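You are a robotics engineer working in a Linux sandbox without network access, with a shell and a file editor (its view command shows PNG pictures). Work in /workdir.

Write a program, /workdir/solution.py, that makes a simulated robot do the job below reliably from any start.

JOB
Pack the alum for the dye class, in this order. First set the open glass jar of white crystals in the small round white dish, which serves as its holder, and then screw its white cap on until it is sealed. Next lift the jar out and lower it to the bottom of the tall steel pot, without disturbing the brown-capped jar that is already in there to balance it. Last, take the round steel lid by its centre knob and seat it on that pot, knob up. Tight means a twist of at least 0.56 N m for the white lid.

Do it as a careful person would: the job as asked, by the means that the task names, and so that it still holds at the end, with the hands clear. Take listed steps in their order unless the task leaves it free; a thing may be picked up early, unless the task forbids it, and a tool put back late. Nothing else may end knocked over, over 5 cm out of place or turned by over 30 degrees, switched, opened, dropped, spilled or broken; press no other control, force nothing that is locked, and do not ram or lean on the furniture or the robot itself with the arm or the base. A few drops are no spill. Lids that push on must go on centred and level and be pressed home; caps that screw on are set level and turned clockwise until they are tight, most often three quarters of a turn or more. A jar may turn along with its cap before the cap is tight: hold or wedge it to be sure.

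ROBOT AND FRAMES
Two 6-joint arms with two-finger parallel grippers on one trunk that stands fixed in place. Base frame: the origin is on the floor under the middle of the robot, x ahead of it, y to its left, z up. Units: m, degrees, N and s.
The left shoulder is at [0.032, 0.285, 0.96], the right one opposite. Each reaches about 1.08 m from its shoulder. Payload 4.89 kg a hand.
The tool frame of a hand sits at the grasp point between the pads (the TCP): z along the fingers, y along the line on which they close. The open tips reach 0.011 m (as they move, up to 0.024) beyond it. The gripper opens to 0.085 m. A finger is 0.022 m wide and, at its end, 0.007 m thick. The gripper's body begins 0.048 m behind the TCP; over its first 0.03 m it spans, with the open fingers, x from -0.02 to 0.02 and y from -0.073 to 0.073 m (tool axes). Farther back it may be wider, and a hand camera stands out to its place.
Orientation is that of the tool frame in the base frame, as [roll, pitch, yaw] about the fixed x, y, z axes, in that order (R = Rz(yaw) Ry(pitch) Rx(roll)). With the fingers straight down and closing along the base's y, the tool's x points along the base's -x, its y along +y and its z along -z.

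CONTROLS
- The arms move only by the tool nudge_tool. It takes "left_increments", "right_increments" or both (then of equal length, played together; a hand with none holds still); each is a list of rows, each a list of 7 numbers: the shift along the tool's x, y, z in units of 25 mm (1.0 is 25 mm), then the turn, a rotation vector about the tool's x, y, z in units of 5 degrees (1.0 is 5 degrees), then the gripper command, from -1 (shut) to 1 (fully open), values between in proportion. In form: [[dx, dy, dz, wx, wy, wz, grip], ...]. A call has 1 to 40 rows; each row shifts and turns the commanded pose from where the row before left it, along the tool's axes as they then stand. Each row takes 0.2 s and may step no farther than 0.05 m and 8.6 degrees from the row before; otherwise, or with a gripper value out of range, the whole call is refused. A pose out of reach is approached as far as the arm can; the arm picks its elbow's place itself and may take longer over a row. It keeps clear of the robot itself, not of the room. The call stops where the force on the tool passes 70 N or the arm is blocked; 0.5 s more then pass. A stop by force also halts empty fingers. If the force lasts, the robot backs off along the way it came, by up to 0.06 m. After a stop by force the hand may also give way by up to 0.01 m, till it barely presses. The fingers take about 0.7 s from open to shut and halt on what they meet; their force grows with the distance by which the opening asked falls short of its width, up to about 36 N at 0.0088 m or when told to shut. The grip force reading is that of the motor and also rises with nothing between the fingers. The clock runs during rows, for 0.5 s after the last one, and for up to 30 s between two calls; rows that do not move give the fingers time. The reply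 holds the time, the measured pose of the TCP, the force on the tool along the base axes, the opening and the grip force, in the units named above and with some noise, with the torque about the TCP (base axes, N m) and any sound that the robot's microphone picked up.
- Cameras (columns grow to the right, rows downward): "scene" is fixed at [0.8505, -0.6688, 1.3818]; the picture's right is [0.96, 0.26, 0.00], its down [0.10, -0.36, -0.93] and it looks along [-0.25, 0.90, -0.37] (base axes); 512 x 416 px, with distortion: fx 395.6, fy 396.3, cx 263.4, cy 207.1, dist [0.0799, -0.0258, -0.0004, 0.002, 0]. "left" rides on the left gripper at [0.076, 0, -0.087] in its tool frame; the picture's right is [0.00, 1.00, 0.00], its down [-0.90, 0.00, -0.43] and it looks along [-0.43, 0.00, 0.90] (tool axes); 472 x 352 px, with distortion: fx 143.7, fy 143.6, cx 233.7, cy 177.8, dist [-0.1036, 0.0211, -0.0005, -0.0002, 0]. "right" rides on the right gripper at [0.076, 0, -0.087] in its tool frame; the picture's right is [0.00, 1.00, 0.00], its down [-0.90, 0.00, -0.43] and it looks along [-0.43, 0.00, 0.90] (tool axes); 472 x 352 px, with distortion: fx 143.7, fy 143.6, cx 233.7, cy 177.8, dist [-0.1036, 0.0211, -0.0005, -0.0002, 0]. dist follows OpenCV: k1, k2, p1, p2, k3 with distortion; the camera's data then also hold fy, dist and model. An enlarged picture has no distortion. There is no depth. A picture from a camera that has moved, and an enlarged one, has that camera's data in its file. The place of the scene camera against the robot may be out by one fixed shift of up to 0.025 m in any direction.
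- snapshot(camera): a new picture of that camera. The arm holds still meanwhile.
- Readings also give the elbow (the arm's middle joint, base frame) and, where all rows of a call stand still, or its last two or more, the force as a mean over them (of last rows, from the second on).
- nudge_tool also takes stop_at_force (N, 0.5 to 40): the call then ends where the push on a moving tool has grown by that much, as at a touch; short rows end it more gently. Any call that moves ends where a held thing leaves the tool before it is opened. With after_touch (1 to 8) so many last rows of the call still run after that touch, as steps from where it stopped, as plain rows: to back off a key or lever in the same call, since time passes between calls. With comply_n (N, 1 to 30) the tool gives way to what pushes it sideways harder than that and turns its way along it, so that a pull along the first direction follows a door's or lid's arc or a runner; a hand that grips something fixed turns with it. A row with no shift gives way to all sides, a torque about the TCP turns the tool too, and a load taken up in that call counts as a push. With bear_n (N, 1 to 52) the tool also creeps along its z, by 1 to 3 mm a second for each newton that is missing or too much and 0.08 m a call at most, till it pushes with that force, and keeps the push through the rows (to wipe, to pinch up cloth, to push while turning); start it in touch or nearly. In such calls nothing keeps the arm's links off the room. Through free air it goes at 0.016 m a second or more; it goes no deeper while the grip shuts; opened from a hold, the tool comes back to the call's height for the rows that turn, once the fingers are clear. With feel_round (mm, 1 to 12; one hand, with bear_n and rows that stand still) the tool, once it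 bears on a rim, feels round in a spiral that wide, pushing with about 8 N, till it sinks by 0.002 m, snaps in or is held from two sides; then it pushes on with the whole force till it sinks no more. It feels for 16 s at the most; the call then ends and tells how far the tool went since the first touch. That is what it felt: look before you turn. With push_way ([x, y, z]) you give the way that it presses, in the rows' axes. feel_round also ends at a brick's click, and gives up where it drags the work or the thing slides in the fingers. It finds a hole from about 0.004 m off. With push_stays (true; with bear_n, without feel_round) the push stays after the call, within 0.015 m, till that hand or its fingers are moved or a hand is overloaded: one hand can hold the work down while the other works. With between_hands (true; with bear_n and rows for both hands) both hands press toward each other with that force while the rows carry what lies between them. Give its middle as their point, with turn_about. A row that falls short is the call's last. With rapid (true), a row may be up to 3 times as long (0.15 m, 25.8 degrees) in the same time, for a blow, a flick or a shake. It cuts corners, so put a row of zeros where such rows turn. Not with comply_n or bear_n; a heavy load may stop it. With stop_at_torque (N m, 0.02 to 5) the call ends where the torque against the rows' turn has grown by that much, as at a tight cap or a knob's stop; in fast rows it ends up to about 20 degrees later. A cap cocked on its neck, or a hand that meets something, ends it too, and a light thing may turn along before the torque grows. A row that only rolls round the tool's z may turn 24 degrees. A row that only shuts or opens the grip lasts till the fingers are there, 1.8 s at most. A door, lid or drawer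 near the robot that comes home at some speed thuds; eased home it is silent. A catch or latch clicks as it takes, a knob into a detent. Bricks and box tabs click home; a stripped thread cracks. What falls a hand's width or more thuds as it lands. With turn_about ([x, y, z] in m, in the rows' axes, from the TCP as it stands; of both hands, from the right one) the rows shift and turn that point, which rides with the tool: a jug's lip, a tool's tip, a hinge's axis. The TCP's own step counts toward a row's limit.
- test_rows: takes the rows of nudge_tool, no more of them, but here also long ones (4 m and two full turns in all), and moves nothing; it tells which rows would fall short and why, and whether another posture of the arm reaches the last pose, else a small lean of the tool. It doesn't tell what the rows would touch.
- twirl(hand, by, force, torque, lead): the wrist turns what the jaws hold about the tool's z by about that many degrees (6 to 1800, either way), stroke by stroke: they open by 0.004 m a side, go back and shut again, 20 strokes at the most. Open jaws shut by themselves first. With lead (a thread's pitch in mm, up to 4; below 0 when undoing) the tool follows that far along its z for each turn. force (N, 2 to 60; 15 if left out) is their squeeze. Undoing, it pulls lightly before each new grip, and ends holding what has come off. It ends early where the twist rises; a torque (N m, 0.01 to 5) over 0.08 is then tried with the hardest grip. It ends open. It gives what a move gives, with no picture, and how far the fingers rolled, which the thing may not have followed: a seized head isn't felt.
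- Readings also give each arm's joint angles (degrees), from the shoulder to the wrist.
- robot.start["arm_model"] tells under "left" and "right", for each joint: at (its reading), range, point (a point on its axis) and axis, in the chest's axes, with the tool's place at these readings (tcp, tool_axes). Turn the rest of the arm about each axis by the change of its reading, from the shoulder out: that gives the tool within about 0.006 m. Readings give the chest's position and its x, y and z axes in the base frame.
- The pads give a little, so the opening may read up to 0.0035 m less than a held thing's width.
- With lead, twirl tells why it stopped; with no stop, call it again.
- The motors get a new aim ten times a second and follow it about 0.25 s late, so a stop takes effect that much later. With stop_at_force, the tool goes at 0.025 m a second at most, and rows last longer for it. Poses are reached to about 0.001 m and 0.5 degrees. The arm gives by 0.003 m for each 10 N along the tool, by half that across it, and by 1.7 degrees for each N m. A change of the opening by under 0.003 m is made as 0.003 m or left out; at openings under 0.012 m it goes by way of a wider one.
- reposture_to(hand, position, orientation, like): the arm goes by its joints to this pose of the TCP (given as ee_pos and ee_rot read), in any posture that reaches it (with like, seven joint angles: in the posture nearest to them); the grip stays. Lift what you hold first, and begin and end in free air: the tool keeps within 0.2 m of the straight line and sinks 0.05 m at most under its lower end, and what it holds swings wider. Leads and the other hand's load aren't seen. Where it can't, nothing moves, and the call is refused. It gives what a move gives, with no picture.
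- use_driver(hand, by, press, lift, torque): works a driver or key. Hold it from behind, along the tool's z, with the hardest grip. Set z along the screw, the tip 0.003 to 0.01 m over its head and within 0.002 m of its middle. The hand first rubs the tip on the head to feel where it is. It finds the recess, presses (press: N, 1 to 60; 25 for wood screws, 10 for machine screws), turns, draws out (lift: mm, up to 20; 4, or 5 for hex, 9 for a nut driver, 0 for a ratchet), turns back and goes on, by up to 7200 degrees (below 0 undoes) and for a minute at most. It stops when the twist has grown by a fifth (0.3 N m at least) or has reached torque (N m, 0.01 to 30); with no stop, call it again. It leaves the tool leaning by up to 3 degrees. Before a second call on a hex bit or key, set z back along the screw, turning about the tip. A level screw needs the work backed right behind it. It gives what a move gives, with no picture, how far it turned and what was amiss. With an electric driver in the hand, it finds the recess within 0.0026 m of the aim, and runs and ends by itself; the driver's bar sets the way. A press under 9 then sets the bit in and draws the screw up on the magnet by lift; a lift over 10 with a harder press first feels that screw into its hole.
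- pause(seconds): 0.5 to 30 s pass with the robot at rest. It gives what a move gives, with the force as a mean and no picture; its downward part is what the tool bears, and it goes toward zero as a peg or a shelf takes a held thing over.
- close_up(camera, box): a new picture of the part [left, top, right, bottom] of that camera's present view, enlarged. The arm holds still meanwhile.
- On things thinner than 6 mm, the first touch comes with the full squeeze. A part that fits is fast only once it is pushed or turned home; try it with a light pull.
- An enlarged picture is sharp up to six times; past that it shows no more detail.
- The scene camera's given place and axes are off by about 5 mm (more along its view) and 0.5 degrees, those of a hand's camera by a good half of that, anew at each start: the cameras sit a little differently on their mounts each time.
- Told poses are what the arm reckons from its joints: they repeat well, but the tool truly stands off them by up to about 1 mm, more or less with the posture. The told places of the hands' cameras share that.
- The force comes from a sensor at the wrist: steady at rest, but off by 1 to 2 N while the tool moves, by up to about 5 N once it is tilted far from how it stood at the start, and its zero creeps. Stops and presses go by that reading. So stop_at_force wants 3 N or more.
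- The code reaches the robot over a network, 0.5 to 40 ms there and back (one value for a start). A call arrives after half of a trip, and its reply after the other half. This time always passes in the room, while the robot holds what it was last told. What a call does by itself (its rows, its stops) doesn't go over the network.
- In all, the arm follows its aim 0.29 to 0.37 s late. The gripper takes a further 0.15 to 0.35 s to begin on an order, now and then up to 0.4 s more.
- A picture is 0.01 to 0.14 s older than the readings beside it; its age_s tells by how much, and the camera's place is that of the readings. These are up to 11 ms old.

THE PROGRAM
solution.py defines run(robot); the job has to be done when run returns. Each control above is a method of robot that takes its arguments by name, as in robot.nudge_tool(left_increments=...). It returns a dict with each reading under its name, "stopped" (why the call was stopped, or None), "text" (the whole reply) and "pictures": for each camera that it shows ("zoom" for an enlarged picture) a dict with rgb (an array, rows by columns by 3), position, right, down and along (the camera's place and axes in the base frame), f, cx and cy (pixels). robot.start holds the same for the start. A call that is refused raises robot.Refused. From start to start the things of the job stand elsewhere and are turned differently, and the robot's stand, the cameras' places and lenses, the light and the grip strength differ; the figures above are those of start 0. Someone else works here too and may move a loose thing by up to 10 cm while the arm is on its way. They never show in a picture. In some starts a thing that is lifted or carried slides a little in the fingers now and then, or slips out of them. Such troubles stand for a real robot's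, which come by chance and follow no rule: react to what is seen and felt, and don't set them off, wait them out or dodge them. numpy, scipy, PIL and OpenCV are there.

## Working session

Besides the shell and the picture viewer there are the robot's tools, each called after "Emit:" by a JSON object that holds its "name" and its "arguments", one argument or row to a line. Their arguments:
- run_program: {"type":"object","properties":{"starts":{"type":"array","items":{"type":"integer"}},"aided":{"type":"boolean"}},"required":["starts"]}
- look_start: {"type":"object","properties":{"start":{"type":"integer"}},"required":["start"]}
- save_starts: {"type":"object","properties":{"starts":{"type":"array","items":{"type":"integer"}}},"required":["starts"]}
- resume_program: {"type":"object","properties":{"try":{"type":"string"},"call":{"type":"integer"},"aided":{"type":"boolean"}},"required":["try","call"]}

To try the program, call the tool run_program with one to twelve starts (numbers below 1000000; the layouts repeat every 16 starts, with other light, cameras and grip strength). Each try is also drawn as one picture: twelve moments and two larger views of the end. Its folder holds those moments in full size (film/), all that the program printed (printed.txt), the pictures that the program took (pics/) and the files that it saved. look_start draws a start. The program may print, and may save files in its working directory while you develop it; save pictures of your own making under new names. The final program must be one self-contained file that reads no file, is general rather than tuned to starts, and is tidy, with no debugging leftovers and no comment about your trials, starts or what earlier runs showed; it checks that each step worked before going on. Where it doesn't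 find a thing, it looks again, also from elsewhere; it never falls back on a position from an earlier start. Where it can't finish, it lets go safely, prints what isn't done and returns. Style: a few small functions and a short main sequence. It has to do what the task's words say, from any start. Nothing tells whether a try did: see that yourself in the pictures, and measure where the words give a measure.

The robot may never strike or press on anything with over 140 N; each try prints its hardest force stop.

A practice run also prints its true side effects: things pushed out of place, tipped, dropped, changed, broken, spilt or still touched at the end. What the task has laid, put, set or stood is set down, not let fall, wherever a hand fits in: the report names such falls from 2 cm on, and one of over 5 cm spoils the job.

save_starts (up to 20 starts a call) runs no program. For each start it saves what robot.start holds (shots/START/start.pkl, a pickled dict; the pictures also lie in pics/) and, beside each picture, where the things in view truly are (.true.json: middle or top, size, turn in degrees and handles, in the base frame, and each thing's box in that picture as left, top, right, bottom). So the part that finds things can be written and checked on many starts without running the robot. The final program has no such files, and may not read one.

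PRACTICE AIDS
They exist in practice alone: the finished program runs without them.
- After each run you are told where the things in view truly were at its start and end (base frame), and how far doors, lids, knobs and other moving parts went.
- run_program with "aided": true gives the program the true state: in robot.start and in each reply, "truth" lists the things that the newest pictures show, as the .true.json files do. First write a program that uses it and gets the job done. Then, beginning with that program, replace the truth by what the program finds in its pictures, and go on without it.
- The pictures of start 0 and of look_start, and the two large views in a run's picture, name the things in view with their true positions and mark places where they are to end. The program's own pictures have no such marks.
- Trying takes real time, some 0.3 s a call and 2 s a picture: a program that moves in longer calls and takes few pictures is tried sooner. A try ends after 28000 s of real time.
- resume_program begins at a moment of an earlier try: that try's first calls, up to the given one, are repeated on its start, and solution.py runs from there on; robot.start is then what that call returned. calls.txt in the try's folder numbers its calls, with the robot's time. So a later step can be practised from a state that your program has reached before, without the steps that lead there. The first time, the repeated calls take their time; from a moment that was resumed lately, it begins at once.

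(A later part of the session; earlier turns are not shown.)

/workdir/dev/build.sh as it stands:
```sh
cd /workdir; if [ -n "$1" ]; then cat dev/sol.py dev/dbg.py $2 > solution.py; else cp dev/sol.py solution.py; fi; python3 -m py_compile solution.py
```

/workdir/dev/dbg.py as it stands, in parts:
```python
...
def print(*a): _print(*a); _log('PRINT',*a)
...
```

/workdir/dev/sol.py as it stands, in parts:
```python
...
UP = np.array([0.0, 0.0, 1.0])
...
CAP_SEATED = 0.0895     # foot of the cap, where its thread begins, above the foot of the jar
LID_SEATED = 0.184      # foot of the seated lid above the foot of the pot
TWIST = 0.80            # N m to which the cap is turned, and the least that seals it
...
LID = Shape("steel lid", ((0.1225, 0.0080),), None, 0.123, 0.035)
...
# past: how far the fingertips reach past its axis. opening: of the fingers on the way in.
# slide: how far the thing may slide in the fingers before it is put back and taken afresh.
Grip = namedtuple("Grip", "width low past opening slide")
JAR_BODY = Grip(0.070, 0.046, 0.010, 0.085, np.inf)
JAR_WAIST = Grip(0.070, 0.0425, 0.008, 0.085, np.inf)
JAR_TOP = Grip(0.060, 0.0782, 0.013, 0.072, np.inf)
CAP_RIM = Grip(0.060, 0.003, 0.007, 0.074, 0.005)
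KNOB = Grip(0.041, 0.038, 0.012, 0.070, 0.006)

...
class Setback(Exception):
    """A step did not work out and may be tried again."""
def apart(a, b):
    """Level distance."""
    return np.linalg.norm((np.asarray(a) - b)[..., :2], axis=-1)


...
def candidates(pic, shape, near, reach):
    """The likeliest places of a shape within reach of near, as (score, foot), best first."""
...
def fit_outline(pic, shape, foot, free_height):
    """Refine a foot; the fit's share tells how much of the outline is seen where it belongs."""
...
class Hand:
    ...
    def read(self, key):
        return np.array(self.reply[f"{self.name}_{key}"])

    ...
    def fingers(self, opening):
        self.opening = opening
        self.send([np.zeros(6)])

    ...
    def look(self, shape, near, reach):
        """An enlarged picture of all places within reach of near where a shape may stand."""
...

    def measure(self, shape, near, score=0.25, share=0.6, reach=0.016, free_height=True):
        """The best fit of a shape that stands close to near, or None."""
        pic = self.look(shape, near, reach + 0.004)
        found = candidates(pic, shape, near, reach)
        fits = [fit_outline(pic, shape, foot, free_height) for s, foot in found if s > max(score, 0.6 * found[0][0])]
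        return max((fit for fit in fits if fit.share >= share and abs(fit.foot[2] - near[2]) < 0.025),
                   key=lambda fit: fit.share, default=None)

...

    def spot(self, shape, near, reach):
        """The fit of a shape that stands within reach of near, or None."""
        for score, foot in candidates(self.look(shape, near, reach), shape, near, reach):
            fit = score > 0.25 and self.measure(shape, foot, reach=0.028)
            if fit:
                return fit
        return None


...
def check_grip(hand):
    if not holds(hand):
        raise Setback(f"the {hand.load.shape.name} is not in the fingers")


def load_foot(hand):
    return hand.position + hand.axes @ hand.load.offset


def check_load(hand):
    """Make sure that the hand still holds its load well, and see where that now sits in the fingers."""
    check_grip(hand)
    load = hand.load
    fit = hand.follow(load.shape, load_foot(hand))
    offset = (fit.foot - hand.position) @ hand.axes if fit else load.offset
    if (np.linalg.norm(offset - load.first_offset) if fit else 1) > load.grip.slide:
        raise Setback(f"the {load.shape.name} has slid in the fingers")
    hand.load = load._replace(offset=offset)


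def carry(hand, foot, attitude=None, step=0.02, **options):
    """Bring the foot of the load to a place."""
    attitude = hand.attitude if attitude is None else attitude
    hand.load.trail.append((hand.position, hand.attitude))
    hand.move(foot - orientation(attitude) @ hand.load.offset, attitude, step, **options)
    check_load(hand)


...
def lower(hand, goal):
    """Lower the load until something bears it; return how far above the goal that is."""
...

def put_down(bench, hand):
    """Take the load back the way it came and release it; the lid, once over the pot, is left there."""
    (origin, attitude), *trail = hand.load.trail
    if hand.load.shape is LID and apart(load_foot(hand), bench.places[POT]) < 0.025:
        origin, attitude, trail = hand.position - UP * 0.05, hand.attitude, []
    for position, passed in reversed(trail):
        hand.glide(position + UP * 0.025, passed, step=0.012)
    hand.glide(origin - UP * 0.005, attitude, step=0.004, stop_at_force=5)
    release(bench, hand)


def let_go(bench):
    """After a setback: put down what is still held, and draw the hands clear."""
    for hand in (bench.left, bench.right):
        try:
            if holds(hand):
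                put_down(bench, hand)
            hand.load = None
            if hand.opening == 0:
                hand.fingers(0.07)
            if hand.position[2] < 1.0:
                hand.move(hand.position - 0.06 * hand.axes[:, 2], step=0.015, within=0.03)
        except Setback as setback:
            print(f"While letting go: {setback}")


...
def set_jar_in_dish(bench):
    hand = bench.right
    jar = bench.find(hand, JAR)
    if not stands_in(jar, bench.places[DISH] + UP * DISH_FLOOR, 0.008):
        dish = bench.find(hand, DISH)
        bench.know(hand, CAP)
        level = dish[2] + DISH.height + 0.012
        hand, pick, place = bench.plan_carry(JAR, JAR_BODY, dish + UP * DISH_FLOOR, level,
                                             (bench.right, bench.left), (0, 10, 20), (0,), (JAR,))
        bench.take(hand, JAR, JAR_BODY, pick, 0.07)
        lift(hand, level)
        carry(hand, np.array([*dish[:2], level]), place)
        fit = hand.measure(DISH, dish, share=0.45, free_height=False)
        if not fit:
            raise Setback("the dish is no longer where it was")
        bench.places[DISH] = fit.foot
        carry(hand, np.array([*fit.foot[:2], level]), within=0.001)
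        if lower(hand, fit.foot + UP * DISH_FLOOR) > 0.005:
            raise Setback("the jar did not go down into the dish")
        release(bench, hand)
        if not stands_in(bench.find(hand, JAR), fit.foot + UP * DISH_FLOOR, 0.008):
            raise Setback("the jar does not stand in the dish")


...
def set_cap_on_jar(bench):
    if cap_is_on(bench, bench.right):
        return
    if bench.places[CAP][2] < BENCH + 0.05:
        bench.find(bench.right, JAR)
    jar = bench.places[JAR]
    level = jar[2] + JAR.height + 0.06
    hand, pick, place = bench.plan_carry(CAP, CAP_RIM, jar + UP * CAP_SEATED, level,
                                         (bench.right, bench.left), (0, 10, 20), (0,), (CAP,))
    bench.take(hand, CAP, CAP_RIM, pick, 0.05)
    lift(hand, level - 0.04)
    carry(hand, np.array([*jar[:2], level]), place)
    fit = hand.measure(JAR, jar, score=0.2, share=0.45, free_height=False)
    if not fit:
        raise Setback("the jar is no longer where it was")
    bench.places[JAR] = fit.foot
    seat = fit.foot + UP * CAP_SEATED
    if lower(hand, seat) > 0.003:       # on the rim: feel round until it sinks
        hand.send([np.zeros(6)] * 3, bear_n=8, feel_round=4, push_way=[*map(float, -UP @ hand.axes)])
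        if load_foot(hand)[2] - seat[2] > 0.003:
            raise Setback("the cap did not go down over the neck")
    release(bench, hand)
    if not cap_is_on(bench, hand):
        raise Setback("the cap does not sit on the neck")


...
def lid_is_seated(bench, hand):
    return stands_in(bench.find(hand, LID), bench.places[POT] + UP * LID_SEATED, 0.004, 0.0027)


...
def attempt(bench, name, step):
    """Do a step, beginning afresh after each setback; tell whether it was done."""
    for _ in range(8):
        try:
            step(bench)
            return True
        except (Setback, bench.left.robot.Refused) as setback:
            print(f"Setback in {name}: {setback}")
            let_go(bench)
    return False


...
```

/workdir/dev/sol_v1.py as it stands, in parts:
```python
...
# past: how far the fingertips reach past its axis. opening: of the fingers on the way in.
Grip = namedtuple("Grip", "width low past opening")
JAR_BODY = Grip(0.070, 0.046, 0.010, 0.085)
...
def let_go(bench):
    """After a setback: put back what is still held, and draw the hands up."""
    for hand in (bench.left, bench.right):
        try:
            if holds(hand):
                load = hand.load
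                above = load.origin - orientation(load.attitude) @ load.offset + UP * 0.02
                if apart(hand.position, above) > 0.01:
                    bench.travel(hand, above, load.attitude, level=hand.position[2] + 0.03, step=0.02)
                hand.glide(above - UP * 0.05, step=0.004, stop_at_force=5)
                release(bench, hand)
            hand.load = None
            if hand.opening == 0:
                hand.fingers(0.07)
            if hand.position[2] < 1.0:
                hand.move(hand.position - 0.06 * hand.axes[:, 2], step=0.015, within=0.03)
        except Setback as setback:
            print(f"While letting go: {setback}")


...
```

```bash
cd /workdir; python3 - <<'E'
s=open('dev/sol.py').read()
def rep(a,b):
    global s
    assert s.count(a)==1,a
    s=s.replace(a,b)
rep('''# slide: how far the thing may slide in the fingers before it is put back and taken afresh.
Grip = namedtuple("Grip", "width low past opening slide")''','''Grip = namedtuple("Grip", "width low past opening")''')
s=s.replace(", np.inf)\n",")\n").replace("0.074, 0.005)","0.074)").replace("0.070, 0.006)","0.070)")
a=s.index("    def measure("); b=s.index("    def spot(")
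s=s[:a]+'''    def measure(self, shape, near, score=0.25, share=0.6, reach=0.016, free_height=True, sunk=0.0):
        """The best fit of a shape that stands close to near, or up to sunk below it; else None."""
        pic = self.look(shape, near, reach + 0.004)
        found = sorted((c for drop in np.arange(0, sunk + 0.001, 0.003)
                        for c in candidates(pic, shape, near - UP * drop, reach)), key=lambda c: -c[0])[:5]
        fits = [fit_outline(pic, shape, foot, free_height) for s, foot in found if s > max(score, 0.6 * found[0][0])]
        return max((fit for fit in fits if fit.share >= share and abs(fit.foot[2] - near[2]) < 0.025),
                   key=lambda fit: fit.share, default=None)

    def follow(self, shape, near, share=0.5, **options):
        """The same for a shape close to the fingers, whose shadow may hide its colour."""
        return self.measure(shape._replace(mix=None), near, 0.2, share, **options)

'''+s[b:]
a=s.index("def check_load("); b=s.index("def carry(")
s=s[:a]+'''def check_load(hand):
    """Make sure that the hand still holds its load, and see whether that has slid in the fingers."""
    check_grip(hand)
    load = hand.load
    fit = hand.follow(load.shape, load_foot(hand) + UP * 0.003, sunk=0.018)
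    foot = fit.foot if fit else load_foot(hand)
    if load.shape is LID:       # it tips about its knob, and comes level under it again when set down
        under_knob = hand.position + hand.axes @ load.first_offset
        if not fit or apart(foot, under_knob) > 0.007:
            raise Setback("the steel lid has tipped in the fingers")
        foot = np.array([*under_knob[:2], foot[2]])
    hand.load = load._replace(offset=(foot - hand.position) @ hand.axes)


'''+s[b:]
a=s.index("def put_down("); b=s.index("    for position, passed in reversed")
s=s[:a]+'''def put_back(bench, hand):
    """Take the load back the way it came, and release it."""
    (origin, attitude), *trail = hand.load.trail
'''+s[b:]
rep("put_down(bench, hand)\n            hand.load","put_back(bench, hand)\n            hand.load")
rep("put down what is still held","put back what is still held")
rep("    lower(hand, seat)\n    release","    lower(hand, seat - (0.0015, 0, 0))      # a little short of the spouts: the lid's taper centres it\n    release")
rep("DISH.height + 0.012\n","DISH.height + 0.016\n")
rep("for _ in range(8):","for _ in range(10):")
open('dev/sol.py','w').write(s)
E
grep -n "Grip(" dev/sol.py; sh dev/build.sh dbg; cp dev/sol.py dev/sol_v3.py
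```

```text
41:JAR_BODY = Grip(0.070, 0.046, 0.010, 0.085)
42:JAR_WAIST = Grip(0.070, 0.0425, 0.008, 0.085)
43:JAR_TOP = Grip(0.060, 0.0782, 0.013, 0.072)
44:CAP_RIM = Grip(0.060, 0.003, 0.007, 0.074)
45:KNOB = Grip(0.041, 0.038, 0.012, 0.070)
```

Emit:
{"name": "run_program", "arguments": {
  "starts": [13,5,14,35,36,39],
  "aided": true
}}

```text
start 13: the program ran to its end; ended at 486 s after 248 calls; force stops 0; side effects: none; picture: runs/021_start13/film.png
truly, at the start (base frame, m): alum jar middle [0.607, -0.104, 0.909], turned -98.0 degrees; weighing dish top [0.614, 0.074, 0.868], turned 119.0 degrees; mordant pot middle [0.887, -0.03, 0.956], turned -91.0 degrees; stock pot lid middle [0.703, 0.34, 0.89], turned -112.0 degrees
truly, at the end (base frame, m): alum jar middle [0.895, -0.066, 0.914], turned -98.0 degrees; weighing dish top [0.614, 0.074, 0.868], turned 119.0 degrees; mordant pot middle [0.887, -0.03, 0.956], turned -91.0 degrees; stock pot lid middle [0.886, -0.03, 1.075], turned -138.0 degrees; kitchen scale middle [0.77, -0.4, 0.869], turned -90.0 degrees
truly, parts that move: woad dye bottle pump slides from 0 (shut) to 13 (open) mm: -0 at the start, -0 to -0 on the way, -0 at the end; dye bench second drawer slides from 0 (shut) to 340 (open) mm: 0 at the start, 0 to 0 on the way, 0 at the end; dye bench third drawer slides from 0 (shut) to 340 (open) mm: 0 at the start, 0 to 0 on the way, 0 at the end; weld dye bottle pump slides from 0 (shut) to 13 (open) mm: -0 at the start, -0 to -0 on the way, -0 at the end; small spray bottle trigger turns from 0 (shut) to 20 (open) degrees: -0 at the start, -0 to -0 on the way, -0 at the end; madder dye bottle pump slides from 0 (shut) to 13 (open) mm: -0 at the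 start, -0 to -0 on the way, -0 at the end; right hot plate heat dial turns from 210 (shut) to 0 (open) degrees: 210 at the start, 210 to 210 on the way, 210 at the end; dye bench first drawer slides from 0 (shut) to 340 (open) mm: 0 at the start, 0 to 0 on the way, 0 at the end
Setback in setting the jar in the dish: the right hand was stopped: stopped in row 8 (right hand): the held thing left the tool; the commanded pose is now the measured one
Setback in lowering the jar into the pot: the left hand was stopped: stopped in row 9 (left hand): the held thing left the tool; the commanded pose is now the measured one
The alum is packed.

start 5: the program ran to its end; ended at 471 s after 253 calls; force stops 0; side effects: none; picture: runs/021_start5/film.png
truly, at the start (base frame, m): alum jar middle [0.703, -0.151, 0.909], turned -58.0 degrees; weighing dish top [0.619, -0.041, 0.868], turned -90.0 degrees; mordant pot middle [0.887, -0.13, 0.956], turned -91.0 degrees; stock pot lid middle [0.802, 0.273, 0.89], turned -67.0 degrees
truly, at the end (base frame, m): weighing dish top [0.619, -0.041, 0.868], turned -90.0 degrees; mordant pot middle [0.887, -0.13, 0.956], turned -91.0 degrees; stock pot lid middle [0.885, -0.129, 1.074], turned -92.0 degrees; tongs middle [0.665, 0.654, 0.875], turned -90.0 degrees; right hot plate heat dial middle [0.774, 0.565, 0.903], turned to 210.0 degrees (shut 210.0, open 0.0)
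truly, parts that move: right hot plate heat dial turns from 210 (shut) to 0 (open) degrees: 210 at the start, 210 to 210 on the way, 210 at the end; woad dye bottle pump slides from 0 (shut) to 13 (open) mm: -0 at the start, -0 to -0 on the way, -0 at the end; weld dye bottle pump slides from 0 (shut) to 13 (open) mm: -0 at the start, -0 to -0 on the way, -0 at the end; dye bench second drawer slides from 0 (shut) to 340 (open) mm: 0 at the start, 0 to 0 on the way, 0 at the end; kitchen scale tare button slides from 0 (shut) to 2 (open) mm: -0 at the start, -0 to -0 on the way, -0 at the end; dye bench third drawer slides from 0 (shut) to 340 (open) mm: 0 at the start, 0 to 0 on the way, 0 at the end; madder dye bottle pump slides from 0 (shut) to 13 (open) mm: -0 at the start, -0 to -0 on the way, -0 at the end; dye bench first drawer slides from 0 (shut) to 340 (open) mm: 0 at the start, 0 to 0 on the way, 0 at the end
Setback in setting the jar in the dish: the right hand was stopped: stopped in row 7 (right hand): the held thing left the tool; the commanded pose is now the measured one
Setback in setting the cap on the jar: the right hand was stopped: stopped in row 13 (right hand): the held thing left the tool; the commanded pose is now the measured one
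The alum is packed.

start 14: the program ran to its end; ended at 418 s after 210 calls; force stops 0; side effects: none; picture: runs/021_start14/film.png
truly, at the start (base frame, m): alum jar middle [0.708, -0.042, 0.909], turned -70.0 degrees; weighing dish top [0.65, 0.163, 0.868], turned 137.0 degrees; mordant pot middle [0.887, 0.07, 0.956], turned -91.0 degrees; stock pot lid middle [0.833, 0.451, 0.89], turned 33.0 degrees
truly, at the end (base frame, m): alum jar middle [0.91, 0.025, 0.914], turned -89.0 degrees; weighing dish top [0.65, 0.163, 0.868], turned 137.0 degrees; mordant pot middle [0.887, 0.07, 0.956], turned -91.0 degrees; stock pot lid middle [0.886, 0.07, 1.075], turned 6.0 degrees; sponge middle [0.7, -0.56, 0.876]; weighing dish middle [0.65, 0.163, 0.883], turned 137.0 degrees
truly, parts that move: woad dye bottle pump slides from 0 (shut) to 13 (open) mm: -0 at the start, -0 to -0 on the way, -0 at the end; small spray bottle trigger turns from 0 (shut) to 20 (open) degrees: -0 at the start, -0 to -0 on the way, -0 at the end; kitchen scale tare button slides from 0 (shut) to 2 (open) mm: -0 at the start, -0 to -0 on the way, -0 at the end; dye bench second drawer slides from 0 (shut) to 340 (open) mm: 0 at the start, 0 to 0 on the way, 0 at the end; dye bench third drawer slides from 0 (shut) to 340 (open) mm: 0 at the start, 0 to 0 on the way, 0 at the end; weld dye bottle pump slides from 0 (shut) to 13 (open) mm: -0 at the start, -0 to -0 on the way, -0 at the end; madder dye bottle pump slides from 0 (shut) to 13 (open) mm: -0 at the start, -0 to -0 on the way, -0 at the end; right hot plate heat dial turns from 210 (shut) to 0 (open) degrees: 210 at the start, 210 to 210 on the way, 210 at the end
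The alum is packed.

start 35: the program ran to its end; ended at 545 s after 259 calls; force stops 0; side effects: none; picture: runs/021_start35/film.png
truly, at the start (base frame, m): alum jar middle [0.703, -0.141, 0.909], turned 146.0 degrees; weighing dish top [0.618, 0.013, 0.868], turned 146.0 degrees; mordant pot middle [0.887, -0.03, 0.956], turned -91.0 degrees; stock pot lid middle [0.722, 0.36, 0.89], turned 133.0 degrees
truly, at the end (base frame, m): weighing dish top [0.618, 0.013, 0.868], turned 146.0 degrees; mordant pot middle [0.887, -0.03, 0.956], turned -91.0 degrees; stock pot lid middle [0.886, -0.03, 1.074], turned 111.0 degrees; kitchen scale middle [0.77, -0.4, 0.869], turned -90.0 degrees
truly, parts that move: woad dye bottle pump slides from 0 (shut) to 13 (open) mm: -0 at the start, -0 to -0 on the way, -0 at the end; dye bench second drawer slides from 0 (shut) to 340 (open) mm: 0 at the start, 0 to 0 on the way, 0 at the end; dye bench third drawer slides from 0 (shut) to 340 (open) mm: 0 at the start, 0 to 0 on the way, 0 at the end; weld dye bottle pump slides from 0 (shut) to 13 (open) mm: -0 at the start, -0 to -0 on the way, -0 at the end; small spray bottle trigger turns from 0 (shut) to 20 (open) degrees: -0 at the start, -0 to -0 on the way, -0 at the end; madder dye bottle pump slides from 0 (shut) to 13 (open) mm: -0 at the start, -0 to -0 on the way, -0 at the end; right hot plate heat dial turns from 210 (shut) to 0 (open) degrees: 210 at the start, 210 to 210 on the way, 210 at the end; dye bench first drawer slides from 0 (shut) to 340 (open) mm: 0 at the start, 0 to 0 on the way, 0 at the end
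Setback in seating the lid on the pot: the steel lid is no longer where it was
Setback in seating the lid on the pot: the steel lid has tipped in the fingers
The alum is packed.

start 36: the program ran to its end; ended at 441 s after 223 calls; force stops 0; side effects: none; picture: runs/021_start36/film.png
truly, at the start (base frame, m): alum jar middle [0.742, -0.079, 0.909], turned -43.0 degrees; weighing dish top [0.75, 0.061, 0.868], turned -156.0 degrees; mordant pot middle [0.937, 0.02, 0.956], turned -91.0 degrees; stock pot lid middle [0.736, 0.437, 0.89], turned -3.0 degrees
truly, at the end (base frame, m): alum jar middle [0.946, -0.015, 0.914], turned -52.0 degrees; weighing dish top [0.75, 0.061, 0.868], turned -156.0 degrees; mordant pot middle [0.937, 0.02, 0.956], turned -91.0 degrees; stock pot lid middle [0.936, 0.021, 1.074], turned -33.0 degrees
truly, parts that move: woad dye bottle pump slides from 0 (shut) to 13 (open) mm: -0 at the start, -0 to -0 on the way, -0 at the end; weld dye bottle pump slides from 0 (shut) to 13 (open) mm: -0 at the start, -0 to -0 on the way, -0 at the end; dye bench second drawer slides from 0 (shut) to 340 (open) mm: 0 at the start, 0 to 0 on the way, 0 at the end; dye bench third drawer slides from 0 (shut) to 340 (open) mm: 0 at the start, 0 to 0 on the way, 0 at the end; madder dye bottle pump slides from 0 (shut) to 13 (open) mm: -0 at the start, -0 to -0 on the way, -0 at the end; right hot plate heat dial turns from 210 (shut) to 0 (open) degrees: 210 at the start, 210 to 210 on the way, 210 at the end; dye bench first drawer slides from 0 (shut) to 340 (open) mm: 0 at the start, 0 to 0 on the way, 0 at the end; kitchen scale tare button slides from 0 (shut) to 2 (open) mm: -0 at the start, -0 to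 -0 on the way, -0 at the end
The alum is packed.

start 39: the program ran to its end; ended at 428 s after 218 calls; force stops 0; side effects: none; picture: runs/021_start39/film.png
truly, at the start (base frame, m): alum jar middle [0.605, -0.031, 0.909], turned 93.0 degrees; weighing dish top [0.634, 0.079, 0.868], turned 99.0 degrees; mordant pot middle [0.887, -0.03, 0.956], turned -91.0 degrees; stock pot lid middle [0.857, 0.344, 0.89], turned -21.0 degrees
truly, at the end (base frame, m): alum jar middle [0.903, -0.068, 0.914], turned 58.0 degrees; weighing dish top [0.634, 0.079, 0.868], turned 99.0 degrees; mordant pot middle [0.887, -0.03, 0.956], turned -91.0 degrees; stock pot lid middle [0.886, -0.031, 1.075], turned -46.0 degrees; kitchen scale middle [0.77, -0.4, 0.869], turned -90.0 degrees
truly, parts that move: woad dye bottle pump slides from 0 (shut) to 13 (open) mm: -0 at the start, -0 to -0 on the way, -0 at the end; dye bench second drawer slides from 0 (shut) to 340 (open) mm: 0 at the start, 0 to 0 on the way, 0 at the end; dye bench third drawer slides from 0 (shut) to 340 (open) mm: 0 at the start, 0 to 0 on the way, 0 at the end; weld dye bottle pump slides from 0 (shut) to 13 (open) mm: -0 at the start, -0 to -0 on the way, -0 at the end; small spray bottle trigger turns from 0 (shut) to 20 (open) degrees: -0 at the start, -0 to -0 on the way, -0 at the end; madder dye bottle pump slides from 0 (shut) to 13 (open) mm: -0 at the start, -0 to -0 on the way, -0 at the end; right hot plate heat dial turns from 210 (shut) to 0 (open) degrees: 210 at the start, 210 to 210 on the way, 210 at the end; dye bench first drawer slides from 0 (shut) to 340 (open) mm: 0 at the start, 0 to 0 on the way, 0 at the end
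The alum is packed.
```

```bash
cd /workdir; grep -n "leant\|hardest" runs/021*/log.txt | cut -c1-250; for r in runs/021*; do echo $r $(grep "turn_stroke" $r/log.txt | awk '{printf "%.2f ",$5}') "|" $(grep "== lower" $r/log.txt | awk '{printf "%.1f ",$5*1000}') "feel" $(grep -c "feel_round" $r/log.txt); grep "steel lid\* free" $r/log.txt | tail -1 | cut -c10-120;  grep "pot\* free" $r/log.txt | tail -1 | cut -c10-120; done; for r in 021_start13 021_start5; do grep -B4 "PRINT Setback" runs/$r/log.txt | grep "#" | sed -e 's/STOP stopped in row \([0-9]*\).*/STOP \1/' -e 's/, / /g' | cut -c1-150; done
```

```text
runs/021_start13 0.00 0.00 0.00 0.00 0.84 | -0.6 -1.0 0.0 -1.9 3.2 feel 0
 fit #246 steel lid* free score 0.69 share 0.97 [ 0.8874 -0.0324  1.0463] err [ 1.4 -2.4  2.3] tilt 0
 fit #218 pot* free score 0.79 share 0.87 [ 0.888  -0.0322  0.8604] err [ 1.  -2.2  0.4] tilt 0
runs/021_start14 0.00 0.00 0.00 0.00 0.83 | -0.8 -0.4 0.0 -1.6 2.4 feel 0
 fit #208 steel lid* free score 0.67 share 0.93 [0.8866 0.0692 1.044 ] err [ 0.6 -0.8 -0. ] tilt 0
 fit #180 pot* free score 0.78 share 0.97 [0.8873 0.0687 0.8583] err [ 0.3 -1.3 -1.7] tilt 0
runs/021_start35 0.00 0.00 0.00 0.00 0.81 | -1.0 -1.8 0.0 -0.6 3.0 feel 0
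 fit #257 steel lid* free score 0.67 share 0.93 [ 0.8875 -0.0313  1.045 ] err [ 1.5 -1.3  1. ] tilt 0
 fit #229 pot* free score 0.81 share 0.90 [ 0.8881 -0.0309  0.8596] err [ 1.1 -0.9 -0.4] tilt 0
runs/021_start36 0.00 0.00 0.00 0.00 0.84 | -0.2 -1.3 0.0 -1.3 0.9 feel 0
 fit #221 steel lid* free score 0.65 share 0.92 [0.9382 0.0187 1.0452] err [ 2.2 -2.3  1.2] tilt 0
 fit #193 pot* free score 0.74 share 0.86 [0.939  0.018  0.8599] err [ 2.  -2.  -0.1] tilt 0
runs/021_start39 0.00 0.00 0.00 0.00 0.84 | -0.4 -1.4 0.0 -0.6 2.4 feel 0
 fit #216 steel lid* free score 0.69 share 0.93 [ 0.8872 -0.0312  1.0446] err [ 1.2 -0.2  0.6] tilt 0
 fit #186 pot* free score 0.80 share 0.86 [ 0.8884 -0.0304  0.8589] err [ 1.4 -0.4 -1.1] tilt 0
runs/021_start5 0.00 0.00 0.00 0.00 0.83 | -0.4 -1.6 0.0 -0.4 2.8 feel 0
 fit #251 steel lid* free score 0.69 share 0.95 [ 0.8868 -0.1305  1.0454] err [ 1.8 -1.5  1.4] tilt 0
 fit #223 pot* free score 0.73 share 0.83 [ 0.8883 -0.1316  0.8596] err [ 1.3 -1.6 -0.4] tilt 0
  94.2 #44 R 1  [0.6076 -0.104 0.921] [-179.7 0.0 -162.3] F [-0.2 -0.3 0.3] Tz 0.02 w 0.0697 q 94.3 0.1  
  94.2    fit #45 jar* free score 0.76 share 0.94 [ 0.6082 -0.1046  0.8594] err [ 1.2 -0.6 -0.6] tilt 0
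  96.3 #46 R 9  [0.6075 -0.1042 0.9798] [179.8 0.1 -162.3] F [-0.7 -0.3 -0.9] Tz 0.02 w 0.0527 q 89.8 -0.1 STOP 8
 325.9 #176 L 1  [0.6114 0.0749 0.9681] [180.0 -35.0 -40.3] F [-1.9 0.1 0.5] Tz 0.08 w 0.0592 q 115.2 158.5  
 325.9    fit #177 closed jar* free score 0.61 share 0.92 [0.615  0.0727 0.8669] err [ 1.  -1.3 -1.1] tilt 0
 328.2 #178 L 27  [0.6118 0.0747 1.0181] [-180.0 -34.9 -40.3] F [-1.3 0.5 -0.6] Tz 0.02 w 0.0275 q 111.7 158.6 STOP 9
  96.7 #47 R 1  [0.7037 -0.1505 0.9223] [180.0 -0.1 -168.3] F [-0.3 -0.5 0.3] Tz 0.0 w 0.0683 q 81.3 0.0  
  96.7    fit #48 jar* free score 0.76 share 0.96 [ 0.7034 -0.1511  0.8592] err [ 0.4 -0.1 -0.8] tilt 0
  98.6 #49 R 9  [0.7034 -0.1508 0.9744] [-179.9 0.3 -168.5] F [0.0 0.2 -2.4] Tz -0.01 w 0.0517 q 77.6 0.1 STOP 7
 163.3    fit #95 cap* free score 0.57 share 0.38 [ 0.6667 -0.3402  0.9782] err [-3.3 -0.2 -8.8] tilt 1
 163.3    fit #95 cap* free score 0.57 share 0.99 [ 0.6701 -0.3401  0.9854] err [ 0.1 -0.1 -1.6] tilt 1
 163.3    fit #95 cap* free score 0.57 share 0.37 [ 0.6677 -0.3401  0.9792] err [-2.3 -0.1 -7.8] tilt 1
 166.8 #96 R 24  [0.6416 -0.1754 1.0306] [-179.7 -0.2 -169.9] F [-0.5 -0.1 -0.3] Tz 0.01 w 0.0031 q 84.5 0.6 STOP 13
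```

```bash
cd /workdir; grep -ho "\[('[a-z ]*', [^)]*)" runs/021*/log.txt runs/015*/log.txt | sort | uniq -c | sort -rn | head; python3 - <<'E'
s=open('dev/sol.py').read()
def rep(a,b):
    global s
    assert s.count(a)==1,a
    s=s.replace(a,b)
rep("LID_SEATED = 0.184 ","LID_SEATED = 0.185 ")
rep("LID_SEATED, 0.004, 0.0027)","LID_SEATED, 0.004, 0.0035)")
rep("        except Setback as setback:\n            print(f\"While","        except (Setback, hand.robot.Refused) as setback:\n            print(f\"While")
open('dev/sol.py','w').write(s)
E
sed -n '/^def set_jar_in_dish/,/^def plan_screwing/p' dev/sol.py | head -5; python3 -m pyflakes dev/sol.py 2>&1 | head; wc -l dev/sol.py; awk 'length>120' dev/sol.py | wc -l
```

```text
      1 [('heard', 'thud')
def set_jar_in_dish(bench):
    hand = bench.right
    jar = bench.find(hand, JAR)
    if not stands_in(jar, bench.places[DISH] + UP * DISH_FLOOR, 0.008):
        dish = bench.find(hand, DISH)
python3.13: No module named pyflakes
848 dev/sol.py
1
```

```bash
cd /workdir; grep -B1 "no longer where" runs/01[3578]*/log.txt runs/021*/log.txt | grep " fit " | cut -c6-135 | awk '{$2="";print}' | head -16
```

```text
013_start5/log.txt-  fit #214 steel lid* free score 0.14 share 0.52 [0.7888 0.2898 0.8509] err [ 24.8 -19.2 -9.1] tilt 0
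013_start6/log.txt-  fit #195 steel lid* free score 0.10 share 0.41 [0.8654 0.2554 0.8605] err [77.4 0.4 0.5] tilt 0
015_start10/log.txt-  fit #207 steel lid* free score 0.34 share 0.38 [0.7975 0.421 0.8554] err [10.5 -1. -4.6] tilt 0
018_start15/log.txt-  fit #265 steel lid* free score 0.52 share 0.55 [ 0.9227 -0.0837 1.0492] err [-4.3 -1.7 11.2] tilt 4
018_start15/log.txt-  fit #275 steel lid* free score 0.52 share 0.50 [ 0.9229 -0.0844 1.0481] err [-4.1 -2.4 10.1] tilt 4
018_start15/log.txt-  fit #285 steel lid* free score 0.52 share 0.53 [ 0.9223 -0.0841 1.0481] err [-4.7 -2.1 10.1] tilt 4
018_start15/log.txt-  fit #297 steel lid* free score 0.51 share 0.58 [ 0.9225 -0.0836 1.0492] err [-4.5 -1.6 11.2] tilt 4
018_start15/log.txt-  fit #307 steel lid* free score 0.50 share 0.48 [ 0.9234 -0.0852 1.0475] err [-3.6 -3.2 9.5] tilt 4
018_start15/log.txt-  fit #317 steel lid* free score 0.51 share 0.53 [ 0.9227 -0.0836 1.049 ] err [-4.3 -1.6 11. ] tilt 4
018_start15/log.txt-  fit #327 steel lid* free score 0.52 share 0.53 [ 0.9227 -0.0838 1.0491] err [-4.3 -1.8 11.1] tilt 4
```

```bash
cd /workdir && wc -l dev/sol.py && cat dev/build.sh
```

```text
848 dev/sol.py
cd /workdir; if [ -n "$1" ]; then cat dev/sol.py dev/dbg.py $2 > solution.py; else cp dev/sol.py solution.py; fi; python3 -m py_compile solution.py
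```

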